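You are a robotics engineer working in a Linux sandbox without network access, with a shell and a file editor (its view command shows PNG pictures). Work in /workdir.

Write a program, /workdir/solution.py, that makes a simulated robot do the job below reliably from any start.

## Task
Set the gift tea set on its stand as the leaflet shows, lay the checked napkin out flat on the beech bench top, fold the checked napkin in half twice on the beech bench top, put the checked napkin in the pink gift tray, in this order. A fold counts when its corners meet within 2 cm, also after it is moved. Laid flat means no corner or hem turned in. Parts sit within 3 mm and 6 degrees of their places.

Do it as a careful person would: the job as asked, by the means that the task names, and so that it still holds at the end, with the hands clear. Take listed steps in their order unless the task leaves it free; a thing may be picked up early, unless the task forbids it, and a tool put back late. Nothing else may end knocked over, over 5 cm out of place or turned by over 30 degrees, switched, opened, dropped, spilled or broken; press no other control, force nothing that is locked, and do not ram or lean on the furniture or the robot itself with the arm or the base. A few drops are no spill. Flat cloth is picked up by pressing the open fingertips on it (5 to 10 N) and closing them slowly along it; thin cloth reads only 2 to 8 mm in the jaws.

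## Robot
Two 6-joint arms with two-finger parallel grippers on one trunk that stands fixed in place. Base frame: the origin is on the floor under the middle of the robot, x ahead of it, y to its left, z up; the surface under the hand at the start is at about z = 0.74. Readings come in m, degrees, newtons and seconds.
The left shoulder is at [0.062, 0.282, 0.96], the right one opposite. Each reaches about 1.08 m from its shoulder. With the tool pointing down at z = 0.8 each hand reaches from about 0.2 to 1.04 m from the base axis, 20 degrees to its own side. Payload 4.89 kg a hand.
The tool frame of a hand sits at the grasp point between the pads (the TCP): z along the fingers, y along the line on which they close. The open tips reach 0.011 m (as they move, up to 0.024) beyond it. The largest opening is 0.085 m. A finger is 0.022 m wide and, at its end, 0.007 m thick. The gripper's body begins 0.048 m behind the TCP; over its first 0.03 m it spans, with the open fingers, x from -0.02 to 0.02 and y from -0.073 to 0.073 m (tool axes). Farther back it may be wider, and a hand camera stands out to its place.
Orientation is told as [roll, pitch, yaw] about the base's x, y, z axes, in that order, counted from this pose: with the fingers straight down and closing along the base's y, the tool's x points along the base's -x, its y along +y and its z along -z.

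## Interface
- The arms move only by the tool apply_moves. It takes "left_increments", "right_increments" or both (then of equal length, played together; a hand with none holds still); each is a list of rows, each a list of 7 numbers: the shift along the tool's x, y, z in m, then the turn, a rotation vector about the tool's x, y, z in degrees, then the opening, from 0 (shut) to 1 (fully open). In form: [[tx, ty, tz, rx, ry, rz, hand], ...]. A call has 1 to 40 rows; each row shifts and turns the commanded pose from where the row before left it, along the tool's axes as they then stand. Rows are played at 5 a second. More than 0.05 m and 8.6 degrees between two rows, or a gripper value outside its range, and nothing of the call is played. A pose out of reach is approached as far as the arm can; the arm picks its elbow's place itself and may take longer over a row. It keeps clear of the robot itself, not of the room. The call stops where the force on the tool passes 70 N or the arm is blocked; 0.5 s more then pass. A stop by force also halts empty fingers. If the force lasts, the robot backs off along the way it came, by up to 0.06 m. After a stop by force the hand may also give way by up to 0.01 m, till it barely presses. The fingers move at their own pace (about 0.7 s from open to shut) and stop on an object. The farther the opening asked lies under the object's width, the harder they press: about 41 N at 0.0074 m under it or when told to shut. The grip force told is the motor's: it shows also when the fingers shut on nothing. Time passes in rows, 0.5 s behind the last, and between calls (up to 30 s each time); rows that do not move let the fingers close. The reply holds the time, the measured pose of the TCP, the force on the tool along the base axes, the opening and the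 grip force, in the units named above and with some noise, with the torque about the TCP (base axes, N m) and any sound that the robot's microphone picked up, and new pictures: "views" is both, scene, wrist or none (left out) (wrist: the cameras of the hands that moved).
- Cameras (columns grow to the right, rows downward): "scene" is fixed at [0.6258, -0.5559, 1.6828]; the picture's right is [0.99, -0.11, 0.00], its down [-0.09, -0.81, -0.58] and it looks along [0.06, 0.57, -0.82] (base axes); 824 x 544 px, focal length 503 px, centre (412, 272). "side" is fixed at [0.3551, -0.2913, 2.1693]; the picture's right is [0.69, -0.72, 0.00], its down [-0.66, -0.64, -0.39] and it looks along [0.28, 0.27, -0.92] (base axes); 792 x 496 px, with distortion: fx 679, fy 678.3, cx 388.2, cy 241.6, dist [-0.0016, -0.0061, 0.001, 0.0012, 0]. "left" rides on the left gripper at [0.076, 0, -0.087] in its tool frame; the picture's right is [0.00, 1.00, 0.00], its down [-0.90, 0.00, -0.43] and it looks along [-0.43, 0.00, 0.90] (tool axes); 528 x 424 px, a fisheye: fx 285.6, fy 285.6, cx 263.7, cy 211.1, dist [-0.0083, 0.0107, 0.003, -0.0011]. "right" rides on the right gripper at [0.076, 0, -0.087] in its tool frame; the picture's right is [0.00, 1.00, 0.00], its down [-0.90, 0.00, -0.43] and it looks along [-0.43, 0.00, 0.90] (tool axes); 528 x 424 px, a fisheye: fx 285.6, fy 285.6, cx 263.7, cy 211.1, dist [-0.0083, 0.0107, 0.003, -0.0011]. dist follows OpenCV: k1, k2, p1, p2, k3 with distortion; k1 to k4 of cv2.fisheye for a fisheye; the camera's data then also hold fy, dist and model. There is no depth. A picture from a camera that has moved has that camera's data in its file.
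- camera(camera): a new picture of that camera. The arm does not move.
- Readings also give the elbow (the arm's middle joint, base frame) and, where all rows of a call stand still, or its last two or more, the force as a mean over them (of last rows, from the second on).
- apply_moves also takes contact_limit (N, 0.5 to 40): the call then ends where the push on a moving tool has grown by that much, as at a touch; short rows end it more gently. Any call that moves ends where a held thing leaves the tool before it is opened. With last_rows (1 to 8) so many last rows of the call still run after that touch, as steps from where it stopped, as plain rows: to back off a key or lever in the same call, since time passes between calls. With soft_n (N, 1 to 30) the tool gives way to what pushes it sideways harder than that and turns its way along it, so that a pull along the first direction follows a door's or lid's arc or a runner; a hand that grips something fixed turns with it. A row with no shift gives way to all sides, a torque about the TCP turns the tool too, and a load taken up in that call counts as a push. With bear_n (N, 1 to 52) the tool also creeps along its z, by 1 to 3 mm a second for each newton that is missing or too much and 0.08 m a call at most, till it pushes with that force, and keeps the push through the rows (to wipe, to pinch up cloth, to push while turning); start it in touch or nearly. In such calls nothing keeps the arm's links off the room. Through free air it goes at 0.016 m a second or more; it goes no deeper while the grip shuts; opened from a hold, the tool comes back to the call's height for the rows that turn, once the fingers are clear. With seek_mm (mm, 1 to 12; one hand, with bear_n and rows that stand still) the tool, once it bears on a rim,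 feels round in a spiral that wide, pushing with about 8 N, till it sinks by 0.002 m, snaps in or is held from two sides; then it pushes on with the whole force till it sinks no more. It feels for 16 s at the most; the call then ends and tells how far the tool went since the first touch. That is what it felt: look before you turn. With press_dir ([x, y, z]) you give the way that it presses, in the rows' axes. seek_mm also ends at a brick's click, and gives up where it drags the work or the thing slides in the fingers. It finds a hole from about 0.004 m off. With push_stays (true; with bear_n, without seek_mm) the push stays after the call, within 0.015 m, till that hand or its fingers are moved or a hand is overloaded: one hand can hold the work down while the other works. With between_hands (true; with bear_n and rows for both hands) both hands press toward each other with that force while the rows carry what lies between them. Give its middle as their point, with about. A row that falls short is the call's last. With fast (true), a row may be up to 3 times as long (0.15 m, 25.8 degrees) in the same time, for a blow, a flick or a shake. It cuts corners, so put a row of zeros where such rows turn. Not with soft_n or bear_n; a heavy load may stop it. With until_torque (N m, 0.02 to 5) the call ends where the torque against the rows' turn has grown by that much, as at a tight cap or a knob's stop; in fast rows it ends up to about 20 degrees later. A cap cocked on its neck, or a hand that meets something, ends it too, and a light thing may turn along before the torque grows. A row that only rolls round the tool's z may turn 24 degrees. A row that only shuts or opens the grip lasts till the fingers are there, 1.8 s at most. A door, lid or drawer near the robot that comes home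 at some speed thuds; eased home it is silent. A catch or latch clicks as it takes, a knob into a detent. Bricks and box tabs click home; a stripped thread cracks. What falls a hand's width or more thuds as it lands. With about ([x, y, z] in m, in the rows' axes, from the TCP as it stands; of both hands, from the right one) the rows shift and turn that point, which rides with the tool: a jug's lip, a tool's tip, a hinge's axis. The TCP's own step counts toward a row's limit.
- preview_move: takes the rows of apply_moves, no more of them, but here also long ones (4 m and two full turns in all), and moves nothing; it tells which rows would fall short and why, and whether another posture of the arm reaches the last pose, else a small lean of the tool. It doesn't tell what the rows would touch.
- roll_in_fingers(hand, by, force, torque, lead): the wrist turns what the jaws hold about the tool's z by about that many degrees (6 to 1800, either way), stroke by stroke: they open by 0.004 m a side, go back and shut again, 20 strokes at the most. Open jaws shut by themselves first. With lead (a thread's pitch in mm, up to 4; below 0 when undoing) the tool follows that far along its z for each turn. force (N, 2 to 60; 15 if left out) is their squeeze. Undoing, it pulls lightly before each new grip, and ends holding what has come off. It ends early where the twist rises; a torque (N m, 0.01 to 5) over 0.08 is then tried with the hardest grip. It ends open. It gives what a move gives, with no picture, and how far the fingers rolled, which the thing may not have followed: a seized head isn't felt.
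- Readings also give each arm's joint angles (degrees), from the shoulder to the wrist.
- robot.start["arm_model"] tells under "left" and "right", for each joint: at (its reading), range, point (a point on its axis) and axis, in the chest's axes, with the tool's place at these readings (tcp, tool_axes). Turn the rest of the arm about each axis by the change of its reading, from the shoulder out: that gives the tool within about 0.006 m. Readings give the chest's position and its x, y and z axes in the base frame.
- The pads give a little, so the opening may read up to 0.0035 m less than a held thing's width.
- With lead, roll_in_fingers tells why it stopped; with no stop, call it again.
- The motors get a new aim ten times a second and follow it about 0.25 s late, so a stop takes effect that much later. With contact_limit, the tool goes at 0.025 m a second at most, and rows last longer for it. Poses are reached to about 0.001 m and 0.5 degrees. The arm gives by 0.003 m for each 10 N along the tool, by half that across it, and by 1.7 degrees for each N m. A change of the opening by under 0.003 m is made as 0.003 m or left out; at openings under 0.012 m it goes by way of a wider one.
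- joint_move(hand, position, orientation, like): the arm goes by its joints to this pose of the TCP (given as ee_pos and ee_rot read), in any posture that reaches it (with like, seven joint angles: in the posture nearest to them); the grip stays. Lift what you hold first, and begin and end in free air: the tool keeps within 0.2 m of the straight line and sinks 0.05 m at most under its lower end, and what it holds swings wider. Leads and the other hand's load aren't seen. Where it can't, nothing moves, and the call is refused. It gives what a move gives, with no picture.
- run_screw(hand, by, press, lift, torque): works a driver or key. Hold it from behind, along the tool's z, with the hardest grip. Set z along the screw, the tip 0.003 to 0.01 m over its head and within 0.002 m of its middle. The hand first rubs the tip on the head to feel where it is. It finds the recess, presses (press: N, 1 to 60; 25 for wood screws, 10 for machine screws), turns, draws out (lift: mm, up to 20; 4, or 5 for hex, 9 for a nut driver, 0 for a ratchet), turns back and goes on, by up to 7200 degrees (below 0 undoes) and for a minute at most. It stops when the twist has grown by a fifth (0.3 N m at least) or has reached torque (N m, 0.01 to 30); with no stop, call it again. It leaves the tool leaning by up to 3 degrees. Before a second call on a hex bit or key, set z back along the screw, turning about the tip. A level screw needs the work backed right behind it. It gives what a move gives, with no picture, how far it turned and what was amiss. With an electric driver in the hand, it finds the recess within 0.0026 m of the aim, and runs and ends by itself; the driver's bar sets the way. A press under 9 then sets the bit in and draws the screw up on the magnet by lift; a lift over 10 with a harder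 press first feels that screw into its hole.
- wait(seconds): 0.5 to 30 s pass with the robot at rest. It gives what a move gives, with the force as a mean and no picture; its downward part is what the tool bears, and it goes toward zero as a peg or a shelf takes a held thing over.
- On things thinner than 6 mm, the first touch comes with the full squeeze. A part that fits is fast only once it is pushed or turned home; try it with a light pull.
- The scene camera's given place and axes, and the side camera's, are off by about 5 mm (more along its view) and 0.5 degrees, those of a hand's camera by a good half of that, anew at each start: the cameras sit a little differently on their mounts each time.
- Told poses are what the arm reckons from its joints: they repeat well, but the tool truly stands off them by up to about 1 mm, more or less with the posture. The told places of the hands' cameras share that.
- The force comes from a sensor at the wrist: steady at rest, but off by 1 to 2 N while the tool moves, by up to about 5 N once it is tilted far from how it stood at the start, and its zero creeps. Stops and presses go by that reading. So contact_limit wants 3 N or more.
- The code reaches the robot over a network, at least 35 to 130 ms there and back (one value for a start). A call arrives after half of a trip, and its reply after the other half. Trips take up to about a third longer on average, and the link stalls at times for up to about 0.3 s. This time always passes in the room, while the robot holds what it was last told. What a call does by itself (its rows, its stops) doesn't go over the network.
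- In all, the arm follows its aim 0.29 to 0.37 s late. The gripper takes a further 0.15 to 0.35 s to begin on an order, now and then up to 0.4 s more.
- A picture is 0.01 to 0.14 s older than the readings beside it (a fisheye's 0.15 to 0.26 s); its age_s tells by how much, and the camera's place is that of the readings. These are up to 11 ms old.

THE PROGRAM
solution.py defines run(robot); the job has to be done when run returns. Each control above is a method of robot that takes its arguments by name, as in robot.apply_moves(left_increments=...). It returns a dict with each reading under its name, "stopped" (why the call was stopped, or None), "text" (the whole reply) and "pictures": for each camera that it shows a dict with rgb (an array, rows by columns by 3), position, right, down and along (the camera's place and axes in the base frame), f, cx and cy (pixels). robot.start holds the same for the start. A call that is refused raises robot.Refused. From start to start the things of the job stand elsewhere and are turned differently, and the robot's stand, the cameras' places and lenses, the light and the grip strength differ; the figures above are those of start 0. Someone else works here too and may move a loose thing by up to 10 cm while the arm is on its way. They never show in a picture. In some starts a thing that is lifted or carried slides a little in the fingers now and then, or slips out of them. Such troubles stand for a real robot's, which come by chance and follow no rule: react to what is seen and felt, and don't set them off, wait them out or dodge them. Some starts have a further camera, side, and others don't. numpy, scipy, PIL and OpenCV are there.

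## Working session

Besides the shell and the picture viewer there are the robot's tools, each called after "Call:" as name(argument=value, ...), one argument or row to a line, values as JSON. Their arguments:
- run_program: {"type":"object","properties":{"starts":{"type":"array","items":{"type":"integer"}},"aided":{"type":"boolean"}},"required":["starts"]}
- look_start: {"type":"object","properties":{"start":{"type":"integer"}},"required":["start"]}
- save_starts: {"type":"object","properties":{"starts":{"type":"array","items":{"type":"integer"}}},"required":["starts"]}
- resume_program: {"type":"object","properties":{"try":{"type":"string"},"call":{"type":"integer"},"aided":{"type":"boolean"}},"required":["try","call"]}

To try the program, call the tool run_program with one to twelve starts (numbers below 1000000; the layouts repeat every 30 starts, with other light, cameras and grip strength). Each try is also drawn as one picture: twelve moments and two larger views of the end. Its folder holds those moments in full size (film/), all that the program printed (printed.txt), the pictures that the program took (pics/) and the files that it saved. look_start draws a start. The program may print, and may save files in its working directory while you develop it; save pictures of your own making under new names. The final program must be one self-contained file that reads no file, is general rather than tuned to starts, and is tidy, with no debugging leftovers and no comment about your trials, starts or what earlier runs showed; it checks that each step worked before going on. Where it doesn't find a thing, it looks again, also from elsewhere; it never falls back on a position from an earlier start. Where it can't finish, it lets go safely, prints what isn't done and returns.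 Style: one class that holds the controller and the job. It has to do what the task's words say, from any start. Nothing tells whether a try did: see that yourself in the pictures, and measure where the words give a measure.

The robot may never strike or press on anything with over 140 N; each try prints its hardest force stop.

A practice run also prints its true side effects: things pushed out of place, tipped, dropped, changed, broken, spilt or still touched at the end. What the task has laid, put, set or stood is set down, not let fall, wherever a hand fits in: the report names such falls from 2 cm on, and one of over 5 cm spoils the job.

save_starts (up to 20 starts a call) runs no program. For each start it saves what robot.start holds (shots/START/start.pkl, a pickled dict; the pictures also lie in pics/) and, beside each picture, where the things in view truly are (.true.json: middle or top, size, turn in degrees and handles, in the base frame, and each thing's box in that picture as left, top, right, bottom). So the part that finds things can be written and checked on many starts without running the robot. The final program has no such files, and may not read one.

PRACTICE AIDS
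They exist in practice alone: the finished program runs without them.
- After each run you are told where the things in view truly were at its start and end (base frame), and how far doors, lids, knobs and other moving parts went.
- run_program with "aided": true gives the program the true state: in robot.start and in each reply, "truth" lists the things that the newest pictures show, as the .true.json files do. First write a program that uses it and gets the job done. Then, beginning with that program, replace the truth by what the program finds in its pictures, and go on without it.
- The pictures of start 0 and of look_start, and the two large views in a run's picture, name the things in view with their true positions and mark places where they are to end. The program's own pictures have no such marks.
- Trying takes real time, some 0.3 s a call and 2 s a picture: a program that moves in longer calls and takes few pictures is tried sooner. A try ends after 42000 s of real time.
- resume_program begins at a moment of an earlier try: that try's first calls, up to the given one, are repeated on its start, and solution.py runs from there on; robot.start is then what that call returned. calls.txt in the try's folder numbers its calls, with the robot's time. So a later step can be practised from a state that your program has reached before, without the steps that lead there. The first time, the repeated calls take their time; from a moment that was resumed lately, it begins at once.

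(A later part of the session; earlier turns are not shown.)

```bash
cd /workdir && cat src/c_scene.py && cat src/e_tray.py && cat src/h_job.py
```

```text
    # ------------------------------------------------------------------ the bench and what is on it

    def overview(self, shift=0.0):
        """Four pictures that cover the near part of the bench."""
        pictures = []
        for x, tilt in ((0.43, 0), (0.76, 20)):
            targets = {"left": np.array([x, 0.33 + shift, BENCH]), "right": np.array([x, -0.22 + shift, BENCH])}
            self.travel({hand: self.viewpoint(targets[hand], 0.42, 180, tilt) for hand in SIDE}, 1.0)
            pictures += [self.shoot(hand) for hand in SIDE]
        return pictures

    def balance_colours(self, pictures):
        """Scales each camera's colours so that the beech comes out grey."""
        for hand in SIDE:
            own = [picture for picture in pictures if picture["hand"] == hand]
            image, seen, _ = self.plan_view(own, (0.46, 0.2 * SIDE[hand] - 0.15), (0.85, 0.2 * SIDE[hand] + 0.4), 0.005)
            ratios = np.log((image[seen] + 1) / (image[seen][:, 1:2] + 1))
            warm = ratios[:, 2] < np.median(ratios[:, 2]) + 0.1
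            gains = np.exp(-np.median(ratios[warm], 0)).astype(np.float32)
            self.balance[hand] = self.balance[hand] * gains
            for picture in own:
                picture["rgb"] = picture["rgb"] * gains

    def survey(self):
        for shift in SHIFTS:
            pictures = self.overview(shift)
            self.balance_colours(pictures)
            for hand in SIDE:
                self.calibrate([picture for picture in pictures if picture["hand"] == hand])
            if self.read_bench(pictures):
                return pictures
        raise Trouble("the bench, the stand or the tray was not found")

    def read_bench(self, pictures):
        cell = 0.003
        image, seen, places = self.plan_view(pictures, (0.2, -0.7), (1.1, 0.8), cell)
        blue, green, _ = tones(image)
        xs, ys = places[:, 0, 0], places[0, :, 1]
        self.front = self.bench_edge(xs, np.where(seen, blue, 0.5)[:, (ys > -0.3) & (ys < 0.55)])
        self.right_edge = self.bench_edge(ys, np.where(seen, blue, 0.5)[(xs > self.front) & (xs < self.front + 0.45)].T)
        on_bench = seen & (places[..., 0] > self.front) & (places[..., 1] > self.right_edge)
        cloth = self.cloth_mask(image, on_bench, cell)
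        self.napkin = places[cloth].mean(0) if cloth.any() else None
        self.heap = np.insert(places[::4, ::4][cloth[::4, ::4]] + 0.005 * UP, 3, 0.012, axis=1)
        paper = on_bench & ~grown(cloth, 3) & (blue > 0.3) & (green > -0.12) & (places[..., 0] > self.front + 0.36)
        paper &= (places[..., 1] > self.right_edge + 0.2) & (places[..., 1] < self.right_edge + 1.1)
        for blob in blobs(grown(grown(paper, -2), 2), 0.01 / cell ** 2)[:1]:
            self.leaflet = self.foot_line(places[blob])
        self.tray = self.find_tray(pictures)
        self.stand = self.find_stand(pictures)
        self.board = self.find_board(pictures) if self.stand else None
        return None not in (self.tray, self.stand, self.board)

    @staticmethod
    def bench_edge(positions, blue):
        """The position in its first half at which a blueness map drops most steeply from the floor's tone to the beech's."""
        profile = np.clip(np.percentile(blue, 35, axis=1), -0.1, 0.6)
        drop = gaussian_filter1d((profile[:-6] - profile[6:]) * (profile[6:] < 0.15), 1.5)[:len(profile) // 2]
        return positions[3 + drop.argmax()] + 0.009

    @staticmethod
    def foot_line(points):
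        """Middle, backward direction and half length of the edge on which the leaflet stands."""
        hull = cv2.approxPolyDP(cv2.convexHull(points[:, :2].astype(np.float32)), 0.004, True)[:, 0]
        edges = [(level(a, BENCH), level(b, BENCH)) for a, b in zip(hull, np.roll(hull, -1, 0))]
        a, b = max(edges, key=lambda e: (e[0][1] - e[1][1]) - 0.7 * abs(e[0][0] - e[1][0]))
        length = np.linalg.norm(b - a)
        return (a + b) / 2, np.cross(UP, unit(b - a)), max(length / 2, 0.42 - length / 2)

    def find_tray(self, pictures):
        cell = 0.002
        image, seen, places = self.plan_view(pictures, (0.2, -0.7), (1.2, 0.3), cell, BENCH + TRAY[2])
        pink = grown(grown(seen & (tones(image)[1] < -0.11), 2), -2)
        for blob in blobs(pink, 0.004 / cell ** 2)[:2]:
            middle, yaw, sides = rectangle(places[blob])
            if np.abs(sides - 2 * TRAY[0]).max() < 0.025:
                ray = min((middle - picture["position"] for picture in pictures), key=np.linalg.norm)
                for axis, side in zip((heading(yaw), heading(yaw + 90)), sides):
                    middle += axis * np.clip(ray @ axis / 0.15, -1, 1) * (side / 2 - TRAY[0])
                return middle, (yaw + 45) % 90 - 45
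        return None

    @staticmethod
    def match(maps, pattern, places, reach_out, yaws):
        """Place (middle, yaw) and score of the best fit of pattern(x, y, yaw), one layer for each map."""
        cell = places[1, 0, 0] - places[0, 0, 0]
        n = int(reach_out / cell)
        x, y = np.mgrid[-n:n + 1, -n:n + 1] * cell
        best = (-np.inf, None)
        for yaw in yaws:
            c, s, _ = heading(yaw)
            layers = pattern(c * x + s * y, c * y - s * x, yaw)
            score = sum(cv2.filter2D(m.astype(np.float32), -1, layer.astype(np.float32), borderType=cv2.BORDER_CONSTANT)
                        for m, layer in zip(maps, layers))
            i = np.unravel_index(score.argmax(), score.shape)
            if score[i] > best[0]:
                best = (score[i], (level(places[i], BENCH), float(yaw)))
        return best

    def find_stand(self, pictures):
        """The stand is a pale sheet with five dark seats."""
        image, seen, places = self.plan_view(pictures, (self.front, -0.2), (self.front + 0.45, 0.75), 0.003, BENCH + STAND[2])
        blue, green, bright = tones(image, 1.2)
        dark = np.clip(cv2.morphologyEx(bright, cv2.MORPH_BLACKHAT, np.ones((17, 17))) / 0.5, 0, 1) * seen
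        pale = np.clip(blue / 0.25, 0, 1) * (blue < 0.9) * (green > -0.12) * seen

        def pattern(x, y, _):
            seat = np.any([np.hypot(x - u, y - v) < r - 0.002 for (u, v), r in zip(SEATS, SEAT_RADII)], 0)
            sheet = (np.abs(x) < STAND[0]) & (np.abs(y) < STAND[1])
            around = (np.abs(x) < STAND[0] + 0.012) & (np.abs(y) < STAND[1] + 0.012) & ~sheet
            return seat / seat.sum() - (sheet & ~seat) / (sheet & ~seat).sum(), 0.5 * (sheet / sheet.sum() - around / around.sum())

        score, place = self.match((dark, pale), pattern, places, 0.135, np.arange(0, 360, 3))
        self.scores = [score]
        return place if score > 0.45 else None

    def find_board(self, pictures):
        """The board has the bench's colour, so it is found by the shade outside its four edges."""
        rises = 0
        for picture in pictures:
            image, seen, places = self.plan_view([picture], (self.front + 0.1, -0.1), (self.front + 0.5, 0.7), 0.002, BENCH + BOARD[2])
            blue, green, bright = tones(image, 0.6)
            wood = grown(seen, -3) & grown((blue < 0.3) & (np.abs(green) < 0.1), -2) & (box_gap(places, self.stand, STAND) > 0.008)
            slopes = [cv2.blur(slope * wood, size) for slope, size in zip(np.gradient(bright), ((5, 1), (1, 5)))]
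            rises = np.maximum(rises, [np.clip((sign * slope - 0.015) / 0.06, 0, 1) for slope in slopes for sign in (1, -1)])

        def pattern(x, y, _):
            def edge(across, along, length):
                weight = (np.exp(-(across / 0.0025) ** 2) - 0.25 * np.exp(-((across - 0.01) / 0.005) ** 2)) * (np.abs(along) < length)
                return weight / weight[weight > 0].sum()
            return [edge(BOARD[1] - sign * y, x, BOARD[0]) for sign in (1, -1)] + [edge(BOARD[0] + sign * x, y, BOARD[1]) for sign in (1, -1)]

        score, place = self.match(rises, pattern, places, 0.14, np.arange(66, 115, 1.5))
        self.scores.append(score)
        return place if score > 0.6 else None

    @staticmethod
    def cloth_mask(image, where, cell):
        """The napkin: what is paler than beech close to blue checks."""
        blue, green, _ = tones(image, 0.7)
        bluer = cv2.morphologyEx(blue, cv2.MORPH_TOPHAT, np.ones((2 * int(0.008 / cell) + 1,) * 2))
        checks = grown(where & (blue > 0.68) & (bluer > 0.15) & (green > -0.15), 0.013 / cell)
        mask = where & checks & (blue > 0.27) & (green > -0.15)
        found = blobs(grown(grown(mask, 1), -1), 0.0012 / cell ** 2)
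        if not found:
            return np.zeros_like(where)
        outlines, _ = cv2.findContours(found[0].astype(np.uint8), cv2.RETR_EXTERNAL, cv2.CHAIN_APPROX_NONE)
        return cv2.fillPoly(np.zeros(mask.shape, np.uint8), outlines, 1) > 0

    # ------------------------------------------------------------------ the tray

    @staticmethod
    def touching(point, axes, opening=0.0):
        """Pose with the middle of the fingertips over the point and the lower fingertip at its height."""
        tips = gripper_points(opening, 1)[:18] @ axes[2]
        return level(point - tip_reach(opening) * axes[:, 2], point[2] - tips.min()), axes

    def clear(self, poses, opening=0.2, tray=True):
        """Whether the grippers at these poses keep off the tea set, the board, the leaflet and the tray."""
        boxes = [(self.stand, (*STAND[:2], 0.085), 0.015), (self.board, BOARD, 0.005)] + [(self.tray, TRAY, 0.006)] * tray
        for p, axes in poses.values():
            points = p + gripper_points(opening, 0.02) @ axes.T
            if (self.leaflet_gap(points) < 0.01).any() or any(box_gap(points, *box[:2]).min() < box[2] for box in boxes):
                return False
        return True

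    def see_tray(self):
        picture = self.look(["right"], self.tray[0], 0.36, (180, 135, 225, 90, 270), (10, 25, 40))
        found = (self.find_tray([picture]) if picture else None) or self.find_tray(self.overview())
        if found is None:
            raise Trouble("the tray was not found")
        self.tray = found[0], self.tray[1] + (found[1] - self.tray[1] + 45) % 90 - 45

    def slide_tray(self, middle, yaw, walls=(180, 270, 90)):
        """Takes the tray by one of these walls and slides it to that place; notes where it stood when first taken."""
        for _ in range(5):
            self.see_tray()
            if np.linalg.norm(self.tray[0] - middle) < 0.018 and abs(yaw - self.tray[1]) < 8:
                return
            for wall, side in itertools.product(walls, (-90, 90)):
                start, end = (self.touching(c + (TRAY[0] - 0.003) * heading(a + wall) + 0.011 * UP, tool(heading(a + wall + side)))
                              for c, a in (self.tray, (middle, yaw)))
                stations = [{"right": pose} for pose in (self.aloft(start, BENCH + 0.05), start, end)]
                if self.carriable(stations) and self.clear(stations[1], 0.4, tray=False):
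                    break
            else:
                raise Trouble("the tray is out of reach")
            self.travel(stations[0], 0.4)
            if not self.go("right", self.to(*start), step=0.005, contact_limit=4):
                self.go("right", self.to(opening=0.1, rows=4), self.to(opening=0.02), self.to(rows=3))
                self.log('tray grip',self.width('right'),self.reading['right_gripper_force'])
                if self.reading["right_gripper_force"] > 3:
                    self.tray_home, self.tray = self.tray_home or self.tray, (middle, yaw)
                    with contextlib.suppress(Trouble):
                        self.go("right", self.to(*end), step=0.015, degrees=4)
                self.go("right", self.to(opening=0.25), self.to(rows=3))
            self.go("right", self.to(self.pose("right")[0] + 0.04 * UP), step=0.02)
        raise Trouble("the tray could not be moved to its place")

    def carriable(self, stations):
        """Whether the way is free and the tools roll the short way round on it."""
        return self.passable([stations[0], *stations]) and all(
            abs(turns(hand, a[hand], b[hand])[1]) < 175 for a, b in zip(stations, stations[1:]) for hand in b)

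    # ------------------------------------------------------------------ the job

    def pack_napkin(self):
        """Folds the napkin and puts it into the tray. A step that fails is repeated once; then all is begun anew."""
        steps, done, failures = (self.make_room, self.fold_first, self.fold_second, self.put_in_tray), 0, []
        while done < len(steps):
            try:
                steps[done]()
                done += 1
            except Trouble as trouble:
                self.log('TROUBLE step',done,trouble)
                self.put_down()
                if len(failures) == 10:
                    raise
                failures.append(done)
                done = 0 if failures[-2:] == [done, done] else done
```

```bash
cd /workdir && sed -n 1,230p src/f_cloth.py
```

```text
    # ------------------------------------------------------------------ seeing the napkin

    def outline(self, pictures, middle, half, cell):
        """The napkin round middle as seen from above: its border in steps of 1 mm, anticlockwise; or None."""
        image, seen, places = self.plan_view(pictures, middle - half, middle + half, cell, BENCH + 0.002)
        on_bench = (places[..., 0] > self.front) & (places[..., 1] > self.right_edge)
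        mask = self.cloth_mask(image, seen & on_bench, cell)
        if not mask.any():
            return None
        cells = cv2.findContours(mask.astype(np.uint8), cv2.RETR_EXTERNAL, cv2.CHAIN_APPROX_NONE)[0][0][:, 0, ::-1]
        border = gaussian_filter1d(places[cells[:, 0], cells[:, 1]], 0.0012 / cell, axis=0, mode="wrap")
        border = border if np.cross(border, np.roll(border, -1, 0))[:, 2].sum() > 0 else border[::-1]
        way = np.r_[0, np.cumsum(np.linalg.norm(np.diff(border, axis=0), axis=1))]
        border = np.column_stack([np.interp(np.arange(0, way[-1], 0.001), way, column) for column in border.T])
        seen[[0, -1]] = seen[:, [0, -1]] = False
        (xx, xy), (_, yy) = (np.gradient(slope) for slope in np.gradient(tones(image, 0.002 / cell)[0]))
        weave = (xx - yy + 2j * xy) ** 2 / (np.hypot(xx - yy, 2 * xy) + 1e-9)
        inner = grown(mask, -0.005 / cell)
        return {"border": border, "area": mask.sum() * cell ** 2, "middle": level(places[mask].mean(0), BENCH),
                "cut": places[mask & grown(~seen & on_bench, 3)], "inner": places[inner], "weave": weave[inner],
                "hidden": places[~seen | ~on_bench][::3]}

    def see_napkin(self, hands=("right", "left"), distance=0.44, whole=True):
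        """The napkin's outline, from further viewpoints until all of it is in the pictures."""
        pictures, target, view = [], self.napkin, None
        for attempt in range(4):
            if target is not None:
                picture = self.look(hands, target, distance if attempt == 0 else 0.34, tilts=(5, 18, 30, 42))
                pictures += [picture] if picture else []
                view = self.outline(pictures, self.napkin, 0.36, 0.00125)
            if view is None and whole:
                pictures = self.overview(0.04 * attempt)
                view = self.outline(pictures, np.array([0.65, 0.0, BENCH]), 0.6, 0.002)
            if view is not None:
                self.napkin = view["middle"]
                if len(view["cut"]) < 10 or not whole:
                    break
                target = level(view["cut"][len(view["cut"]) // 2] + self.napkin, 2 * BENCH) / 2
        if view is None:
            raise Trouble("the napkin was not found")
        return view

    @staticmethod
    def line_through(points):
        middle = points.mean(0)
        direction = np.linalg.svd(points - middle, full_matrices=False)[2][0]
        return middle, direction * np.sign(direction @ (points[-1] - points[0]))

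    @staticmethod
    def crossing(a, b):
        return a[0] + a[1] * np.cross(b[0] - a[0], b[1])[2] / np.cross(a[1], b[1])[2]

    @staticmethod
    def along_checks(view, point, direction):
        """1 if the checks round the point run along the direction, -1 if they run slantwise to it."""
        weave = view["weave"][np.linalg.norm(view["inner"] - point, axis=1) < 0.02]
        return (weave.sum() * (direction[0] - 1j * direction[1]) ** 4).real / (np.abs(weave).sum() + 1e-9)

    def corners(self, view):
        """Corners of the napkin that lie free: right angles of the border whose legs follow the checks."""
        border, found = view["border"], []
        for near, far in ((5, 26), (15, 42)):
            legs = [np.roll(border, -s * far, 0) - np.roll(border, -s * near, 0) for s in (1, -1)]
            opening = np.degrees(np.arctan2(np.cross(*legs)[:, 2], (legs[0] * legs[1]).sum(1)))
            crooked = 2 * (far - near) - 1000 * sum(np.linalg.norm(leg, axis=1) for leg in legs)
            chord = np.linalg.norm(np.roll(border, near, 0) - np.roll(border, -near, 0), axis=1)
            cost = np.abs(opening - 90) / 20 + crooked / 1.5
            candidates = np.flatnonzero(cost < 1.3)
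            for i in candidates[np.argsort(cost[candidates] + 0.3 * chord[candidates] / (0.001 * near))]:
                lines = [self.line_through(border[(i + s * np.arange(near, far)) % len(border)]) for s in (1, -1)]
                point, inward = self.crossing(*lines), unit(lines[0][1] + lines[1][1])
                if any(np.linalg.norm(point - corner["point"]) < 0.025 for corner in found):
                    continue
                aligned = -self.along_checks(view, point + 0.027 * inward, inward)
                around = border[(i + np.arange(-20, 21)) % len(border)]
                tip = around[(around @ inward).argmin()]
                hidden = len(view["hidden"]) and np.linalg.norm(view["hidden"] - tip, axis=1).min() < 0.012
                if aligned > 0.25 and not hidden:
                    found.append({"point": point, "tip": tip, "inward": inward, "hems": [line[1] for line in lines], "index": i,
                                  "quality": aligned - 0.3 * cost[i] - 20 * np.linalg.norm(point - tip)})
        return sorted(found, key=lambda corner: -corner["quality"])

    def quadrangle(self, view):
        """The four-sided figure that the border follows: its corners, how much each lacks, and the deepest bay."""
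        border = view["border"]
        middle, yaw, sides = rectangle(border)
        lines, stretches = [], []
        for k in range(4):
            out, along = heading(yaw + 90 * k), heading(yaw + 90 * k + 90)
            depth, offset = sides[k % 2] / 2 - (border - middle) @ out, (border - middle) @ along
            stretch = (np.abs(offset) < max(0.03, sides[1 - k % 2] / 2 - 0.035)) & (depth < min(sides) / 2)
            if stretch.sum() < 40 or min(sides) < 0.07:
                return None
            points = border[stretch][np.argsort(offset[stretch])]
            keep = np.ones(len(points), bool)
            for _ in range(3):
                line = self.line_through(points[keep])
                inside = (points - line[0]) @ np.cross(UP, line[1])
                keep = inside <= max(0.002, np.median(inside))
            lines.append(line)
            stretches.append(np.column_stack([points, inside]))
        points = np.array([self.crossing(a, b) for a, b in zip(lines, lines[1:] + lines[:1])])
        lack, stretches = np.linalg.norm(border - points[:, None], axis=-1).min(1), np.vstack(stretches)
        apart = (np.linalg.norm(stretches[:, None, :3] - points, axis=-1) > 0.015 + 1.6 * lack).all(1)
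        return {"points": points, "lack": lack, "bay": np.full(4, stretches[apart, 3].max(initial=0.0)),
                "sides": np.linalg.norm(np.roll(points, -1, 0) - points, axis=1)}

    def see_closely(self, points, targets):
        """The figure with about these corners, in their order, from close looks straight down at the targets."""
        pictures = [self.look(SIDE, target, 0.22, tilts=(0, 12, 25)) for target in targets]
        view = self.outline([picture for picture in pictures if picture], points.mean(0), 0.25, 0.0008)
        shape = view and len(view["cut"]) < 10 and self.quadrangle(view) or self.quadrangle(self.see_napkin())
        first = shape and np.linalg.norm(shape["points"] - points[0], axis=1).argmin()
        return shape and {key: np.roll(shape[key], -first, 0) for key in shape}

    def spots(self, view):
        """Where the napkin can be pinched: its corners, then other points at which the border sticks out."""
        border, spots = view["border"], self.corners(view)
        ahead, behind = np.roll(border, -18, 0) - border, np.roll(border, 18, 0) - border
        sharpness = np.cross(ahead, behind)[:, 2] / 0.018 ** 2
        for i in np.argsort(-sharpness):
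            if sharpness[i] > -0.1 and all(np.linalg.norm(border[i] - spot["tip"]) > 0.04 for spot in spots):
                spots.append({"point": border[i], "tip": border[i], "inward": unit(np.cross(UP, ahead[i] - behind[i])),
                              "hems": [unit(ahead[i]), unit(behind[i])], "index": i, "quality": 0.3 * sharpness[i] - 1})
        return [{**spot, "gather": GATHER} for spot in spots]

    def hem_pairs(self, view, spots):
        """Pairs of spots, anticlockwise, with the border's length between them; those most likely joined by a hem first."""
        border, pairs = view["border"], []
        hemlike = [self.along_checks(view, point, unit(ahead - behind))
                   for point, ahead, behind in zip(border[::10], np.roll(border, -6, 0)[::10], np.roll(border, 6, 0)[::10])]
        for a, b in itertools.permutations(spots, 2):
            steps = (b["index"] - a["index"]) % len(border)
            if 0.15 < np.linalg.norm(a["point"] - b["point"]) < 0.315 and steps < 400:
                passed = sum(25 < (spot["index"] - a["index"]) % len(border) < steps - 25 for spot in spots if spot["quality"] > -0.4)
                rank = a["quality"] + b["quality"] - 0.009 * max(0, abs(steps - 290) - 10) - 0.3 * passed
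                rank += 0.7 * np.take(hemlike, a["index"] // 10 + np.arange(2, steps // 10 - 1), mode="wrap").mean()
                pairs.append((rank, a, b, steps / 1000))
        return sorted(pairs, key=lambda pair: -pair[0])

    # ------------------------------------------------------------------ handling the napkin

    def pinch_poses(self, spot, axes):
        """Poses above the spot, with the fingers down astride the napkin's border, and with them shut."""
        gather = spot["gather"]
        half = gather / 2 + 0.003
        down = self.touching(level(spot["tip"] + (gather - half) * spot["inward"], BENCH + 0.004), axes, 2 * half / JAWS)
        return (down[0] + 0.08 * UP, axes), down, (down[0] + (half - 0.006) * spot["inward"], axes)

    def pinch_ways(self, hand, spot, leans=(0, 20, -20)):
        """Tool axes with which that hand can pinch there; to peel off a top layer, the outer finger stands lower."""
        sides = [s * np.cross(UP, spot["inward"]) for s in (1, -1)]
        ways = [turn(sides[1], 10 * self.peeling) @ tool(side, side, lean) for lean in leans for side in sides]
        return [axes for axes in ways if all(reach(hand, *pose) for pose in self.pinch_poses(spot, axes))
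                and self.clear({hand: self.pinch_poses(spot, axes)[1]}, 0.5)]

    def pinch(self, grips, exact=False):
        """Pinches the napkin (hand -> spot, axes); the inner finger stays where it is set down.

        Unless the spots are exact, they are corrected by a look from close by."""
        self.travel({hand: self.pinch_poses(*grip)[0] for hand, grip in grips.items()}, 0.5, BENCH + 0.08)
        poses = {}
        for hand, (spot, axes) in grips.items():
            view = self.outline([self.shoot(hand)], spot["tip"], 0.07, 0.0007)
            offsets = view["border"] - spot["tip"] if view else np.ones((1, 3))
            offsets = offsets[np.linalg.norm(offsets, axis=1) < 0.025]
            outermost = offsets @ spot["inward"] + 0.4 * np.abs(offsets @ np.cross(UP, spot["inward"]))
            if len(offsets) < 10 or np.linalg.norm(offsets[outermost.argmin()]) > 0.022:
                raise Trouble("the napkin is not where it was seen")
            self.log('offset',hand,offsets[outermost.argmin()])
            poses[hand] = self.pinch_poses({**spot, "tip": spot["tip"] + offsets[outermost.argmin()] * (not exact)}, axes)
        self.move({hand: [self.to(opening=(grips[hand][0]["gather"] + 0.006) / JAWS), self.to(down[0] + 0.02 * UP), self.to(*down, rows=2)]
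                   for hand, (_, down, _) in poses.items()}, 0.03)
        rows = round(max(spot["gather"] for spot, _ in grips.values()) / 0.01)
        self.move({hand: [self.to(rows=4), self.to(self.pose(hand)[0] + shut[0] - down[0], opening=0.12, rows=rows), self.to(opening=0)]
                   for hand, (_, down, shut) in poses.items()}, bear_n=7)
        self.move({hand: [self.to(self.pose(hand)[0] + 0.015 * UP, rows=2)] for hand in grips})
        self.log('pinched',{h:self.width(h) for h in grips})
        if not all(self.holding(hand) for hand in grips):
            raise Trouble("a pinch came up empty")

    def follow(self, stations, step=0.03):
        self.move({hand: [self.to(*station[hand]) for station in stations] for hand in stations[0]}, step)

    @staticmethod
    def release(station, back=0.045):
        """Stations by which leaning hands lift the upper finger off the cloth and draw the lower one out from under it."""
        return [{hand: (p + 0.015 * np.sign(axes[2, 1]) * axes[:, 1] - out * unit(level(axes[:, 2])) + up * UP, axes)
                 for hand, (p, axes) in station.items()} for out, up in ((0, 0), (back, 0.003), (back, 0.045))]

    def let_go(self, station, retreat, back=0.045):
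        """Opens the hands that stand at the station, and withdraws them to the retreat."""
        opened, out, raised = self.release(station, back)
        self.move({hand: [self.to(level(station[hand][0], opened[hand][0][2]), opening=0.1), self.to(*opened[hand], 0.35, 2),
                          self.to(rows=3), self.to(*out[hand], rows=4), self.to(*raised[hand], rows=2), self.to(*retreat[hand])]
                   for hand in station})

    def put_down(self):
        """Brings whatever cloth the hands still hold back onto the bench and lets go of it there."""
        holders = [hand for hand in SIDE if self.holding(hand)]
        with contextlib.suppress(Trouble):
            if holders and max(self.pose(hand)[0][2] for hand in holders) > BENCH + 0.07:
                if len(holders) == 1:
                    self.go(OTHER[holders[0]], self.to(opening=0.4), self.to(rows=3))
                    self.park(OTHER[holders[0]])
                self.napkin = np.array([self.front + 0.2, self.lane, BENCH])
                places = {hand: self.napkin + [0.1, 0.1 * SIDE[hand] * (len(holders) - 1), 0.035] for hand in holders}
                self.move({hand: [self.to(level(places[hand], BENCH + 0.22), tool(self.pose(hand)[1][:, 0])),
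                                  self.to(places[hand])] for hand in holders}, 0.03)
        for hand in SIDE:
            with contextlib.suppress(Trouble):
                if self.opening[hand] < 0.3 or self.pose(hand)[0][2] < BENCH + 0.06:
                    self.go(hand, self.to(self.pose(hand)[0] + 0.01 * UP), self.to(opening=max(0.4, self.opening[hand])),
                            self.to(rows=3), self.to(self.pose(hand)[0] + 0.06 * UP, rows=3))

    def spread_stations(self, sides, gap, style):
        """Stations of both hands as they hang the napkin before the bench's edge and draw it onto the top."""
        hang_bearing, hang_lean, diagonal, lean = style

        def station(x, z, share):
            poses = {}
            for hand, side in sides.items():
                s, roll = SIDE[hand], diagonal * share
                axes = tool(side * heading(s * (90 + roll)), heading(s * (hang_bearing + share * (diagonal - hang_bearing))),
                            hang_lean + share * (lean - hang_lean))
                poses[hand] = self.touching(np.array([self.front + x, self.lane + s * gap / 2, BENCH + z]), axes)
            return poses

        return [station(*step) for step in ((0.12, 0.31, 0), (-0.05, 0.31, 0), (-0.05, 0.2, 0), (0.03, 0.17, 0), (0.14, 0.1, 0.3),
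```

```bash
cd /workdir && sed -n 231,402p src/f_cloth.py
```

```text
                                            (0.24, 0.035, 0.75), (0.305, 0.008, 1), (0.325, 0.005, 1))]

    def plan_spread(self, grips, hems):
        """How to spread the napkin from these pinches, with the hems that lead from each to the other; or None."""
        sides = {hand: -np.sign(grips[hand][1][:, 0] @ hems[hand]) for hand in SIDE}
        poses = {hand: self.pinch_poses(*grip)[2] for hand, grip in grips.items()}
        tips = {hand: p + TIP * axes[:, 2] for hand, (p, axes) in poses.items()}
        across, middle = level(tips["left"] - tips["right"]), (tips["left"] + tips["right"]) / 2
        gap = min(np.linalg.norm(across), 0.22)
        middle = np.array([np.clip(middle[0], self.front + 0.12, self.front + 0.3), self.lane - 0.02, BENCH + 0.22])
        rise = [{hand: (p + 0.04 * UP, axes) for hand, (p, axes) in poses.items()}, {}]
        for hand, side in sides.items():
            out = SIDE[hand] * unit(across)
            rise[1][hand] = self.touching(middle + out * gap / 2, tool(side * out, out, 20))
        if not self.free(poses) or not self.carriable(rise):
            return None
        for end, hang in itertools.product(((45, 45), (30, 42), (45, 32), (15, 35), (60, 35)), ((90, 30), (45, 35), (10, 30))):
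            stations = self.spread_stations(sides, 0.25, hang + end)
            if self.clear(stations[-1]) and self.carriable(rise[1:] + stations + self.release(stations[-1]) + stations[4:5]):
                return sides, rise, hang + end, gap
        return None

    def spread(self, sides, rise, style, gap):
        """With the napkin in both hands: pulls it straight between them and lays it out."""
        self.follow(rise + self.spread_stations(sides, gap, style)[:1], 0.04)
        pulls = []
        for gap in (gap, *np.arange(gap + 0.01, 0.272, 0.008)):
            self.follow(self.spread_stations(sides, gap, style)[:1])
            self.move({hand: [self.to(rows=4)] for hand in SIDE})
            pulls.append((self.force("right") - self.force("left"))[1] / 2)
            if pulls[-1] - np.median(pulls) > 1.0:
                break
        self.log('gap',gap,np.array(pulls),style,sides)
        stations = self.spread_stations(sides, gap - 0.004, style)
        self.follow(stations[1:3], 0.035)
        self.follow(stations[3:], 0.025)
        self.let_go(stations[-1], stations[4])
        self.napkin = np.array([self.front + 0.2, self.lane, BENCH])

    def spread_by_pair(self, pairs, crosswise):
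        """Spreads the napkin from the ends of a hem that lies straight. False if there is none in reach.

        A hem that lies across the bench is preferred if crosswise, else one that runs away from the robot."""
        choices = []
        for rank, a, b, length in pairs:
            if np.linalg.norm(a["point"] - b["point"]) > max(0.88 * length, 0.22) and rank > pairs[0][0] - 0.9:
                for ends in (((a, 0), (b, 1)), ((b, 1), (a, 0))):
                    across = unit(ends[0][0]["point"] - ends[1][0]["point"])[1]
                    bonus = 0.15 * (ends[0][0] is a) + (0.2 if crosswise else -0.8) * abs(across) + 0.1 * across
                    choices += [(rank + bonus, dict(zip(SIDE, ends)))] * int(across > -0.4)
        for rank, ends in sorted(choices, key=lambda choice: -choice[0])[:10]:
            for both in itertools.product(*(self.pinch_ways(hand, ends[hand][0]) for hand in SIDE)):
                grips = {hand: (ends[hand][0], axes) for hand, axes in zip(SIDE, both)}
                plan = self.plan_spread(grips, {hand: spot["hems"][leg] for hand, (spot, leg) in ends.items()})
                if plan:
                    self.log('pair',rank,[(c['tip'],round(c['quality'],2)) for c,_ in ends.values()])
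                    self.pinch(grips)
                    self.spread(*plan)
                    return True
        return False

    def draw_out(self, leads, view):
        """The right hand draws the napkin along the bench by one of these corners (spot, hem) and keeps hold of it."""
        self.park("left")
        for (spot, hem), x, bearing in itertools.product(leads, (0.17, 0.24), (90, 60, 120)):
            goal = np.array([self.front + x, max(self.lane - 0.15, self.right_edge + 0.12), BENCH])
            twist = Rotation.from_rotvec(swing(hem, heading(bearing))).as_matrix()
            moved = {**spot, "tip": goal, "inward": twist @ spot["inward"]}
            taut = np.linalg.norm(view["border"] - goal, axis=1).max() > 0.31
            path = [(0.12, 0.06)] if taut else [(0.27, 0.25), (0.27, 0.38), (0.2, 0.24), (0.09, 0.09)]
            for axes in self.pinch_ways("right", spot):
                above, _, shut = self.pinch_poses(spot, axes)
                end = tool(twist @ axes[:, 0])
                stations = [(shut[0] + 0.05 * UP, axes), *(self.touching(goal + [0, y, z], end) for y, z in path),
                            (self.pinch_poses(moved, end)[2][0] + 0.012 * UP, end)]
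                stations = [{"right": pose} for pose in stations]
                if self.carriable(stations) and self.route({"right": above}, BENCH + 0.08):
                    self.log('draw',spot['tip'],spot['quality'],taut,bearing)
                    self.pinch({"right": (spot, axes)})
                    self.follow(stations, 0.03)
                    self.napkin = goal + [0, 0.17, 0]
                    return (moved, end), twist @ hem
        raise Trouble("the napkin is out of reach")

    def spread_by_second(self, grip, hem):
        """With one corner in the right hand: the left takes the corner that trails behind it, and both spread the napkin."""
        held, choices = grip[0]["tip"] + grip[0]["gather"] * grip[0]["inward"], []
        for spot in self.spots(self.see_napkin(["left"], 0.38, whole=False)):
            chord = level(held - spot["point"])
            leg = min(spot["hems"], key=lambda leg: angle(leg, chord))
            if 0.17 < np.linalg.norm(chord) < 0.31:
                choices.append((spot["quality"] - 10 * abs(np.linalg.norm(chord) - 0.27) - angle(leg, chord) / 60, spot, leg))
        for rank, spot, leg in sorted(choices, key=lambda choice: -choice[0])[:4]:
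            for axes in self.pinch_ways("left", spot):
                plan = self.plan_spread({"left": (spot, axes), "right": grip}, {"left": leg, "right": hem})
                if plan and self.route({"left": self.pinch_poses(spot, axes)[0]}, BENCH + 0.08):
                    self.log('second',rank,spot['tip'],spot['quality'])
                    self.pinch({"left": (spot, axes)})
                    self.spread(*plan)
                    return
        raise Trouble("no second corner is in reach")

    def settle(self, corner, inward, turned=0.0, height=0.005, bend=0.011):
        """Strokes a curled corner outward with the open fingers, then bends its crease back with half a pinch."""
        opening, ways = 0.034 / JAWS, []
        for hand, side, lean in itertools.product(SIDE, (1, -1), (0, 20, -20)):
            axes = tool(side * np.cross(UP, inward), np.cross(UP, inward), lean)
            poses = [self.touching(level(corner + (0.017 + d) * inward, BENCH + z), axes, opening)
                     for d, z in ((0.03 + 2 * turned, 0.04), (0.03 + 2 * turned, height), (0.01, height))]
            if all(reach(hand, *pose) for pose in poses) and self.clear({hand: poses[2]}, opening, tray=height < 0.01):
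                ways.append((self.effort(hand, poses[0]) + 5 * abs(lean), hand, poses))
        if not ways:
            raise Trouble("a corner of the napkin is out of reach")
        _, hand, poses = min(ways, key=lambda way: way[0])
        self.travel({hand: poses[0]}, opening, BENCH + 0.05)
        self.go(hand, self.to(*poses[1], rows=3), self.to(*poses[2]), step=0.008)
        self.go(hand, self.to(rows=5), self.to(self.pose(hand)[0] + bend / 2 * inward, opening=opening - bend / JAWS, rows=2),
                self.to(rows=3), bear_n=7)
        self.go(hand, self.to(self.pose(hand)[0] + 0.04 * UP, rows=4))

    def settle_corners(self, shape, which):
        points = shape["points"]
        for i in which:
            self.settle(points[i], self.corner_of(points, i)["inward"], min(shape["lack"][i], 0.04))

    @staticmethod
    def corner_of(points, i):
        return {"tip": points[i], "gather": GATHER, "inward": unit(unit(points[i - 1] - points[i]) + unit(points[(i + 1) % 4] - points[i]))}

    def lay_out(self, attempts=24):
        """Gets the napkin to lie flat, and returns its four corners."""
        strokes, stalled, best, lack = 0, 0, 0.0, 1.0
        for attempt in range(attempts):
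            try:
                view = self.see_napkin()
                shape, slack = self.quadrangle(view), 0.0005 * attempt
                self.log('area',round(view['area']/0.09,3),shape and (shape['lack'],round(shape['bay'][0],4),shape['sides']))
                if (shape and shape["bay"].max() < 0.008 + slack and np.abs(shape["sides"] - NAPKIN).max() < 0.011 + slack
                        and shape["lack"].max() < 0.042):
                    curled = (shape["points"][:, 0] > shape["points"][:, 0].mean()) | (shape["lack"] > 0.014)
                    if strokes:
                        shape = self.see_closely(shape["points"], shape["points"]) or shape
                        curled = shape["lack"] > 0.0125 + (0.002 + slack) * (strokes > 1)
                        self.log('close',shape['points'],shape['lack'],shape['sides']); self.nap('close')
                    if not curled.any():
                        return shape["points"]
                    if strokes < 2 or strokes < 4 and shape["lack"].max() < max(0.022, lack - 0.005):
                        strokes, lack = strokes + 1, shape["lack"].max()
                        self.settle_corners(shape, np.flatnonzero(curled))
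                        continue
                strokes, stalled, best = 0, 0 if view["area"] > best else stalled + 1, max(best, 1.1 * view["area"])
                spots, crumpled = self.spots(view), view["area"] < 0.06
                self.peeling = crumpled and stalled % 2 == 1
                pairs = self.hem_pairs(view, spots)
                likely = [pair for pair in pairs if not crumpled or pair[0] > 0.1 + 0.5 * stalled]
                if not self.spread_by_pair(likely, crumpled or stalled % 2 == 0):
                    leads = [min((a, a["hems"][0]), (b, b["hems"][1]), key=lambda lead: lead[0]["tip"][1]) for rank, a, b, _ in pairs[:3] if rank > -0.3]
                    leads += [(spot, hem) for spot in spots for hem in spot["hems"]]
                    self.spread_by_second(*self.draw_out(leads[stalled % 4:], view))
            except Trouble as trouble:
                self.log('TROUBLE',trouble)
                self.put_down()
            finally:
                self.peeling = False
        raise Trouble("the napkin could not be laid flat")

    def make_room(self):
        """Chooses the strip of bench for the napkin and slides the tray out of it."""
        ends = [place[0][1] - np.abs(turn(UP, place[1])[1, :2]) @ size[:2] for place, size in ((self.stand, STAND), (self.board, BOARD))]
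        self.lane = min(ends[0] - 0.235, ends[1] - 0.22, 0.0)
        self.park("left")
        self.slide_tray(np.array([self.front + 0.565, self.right_edge + 0.135, BENCH]), 0.0)
```

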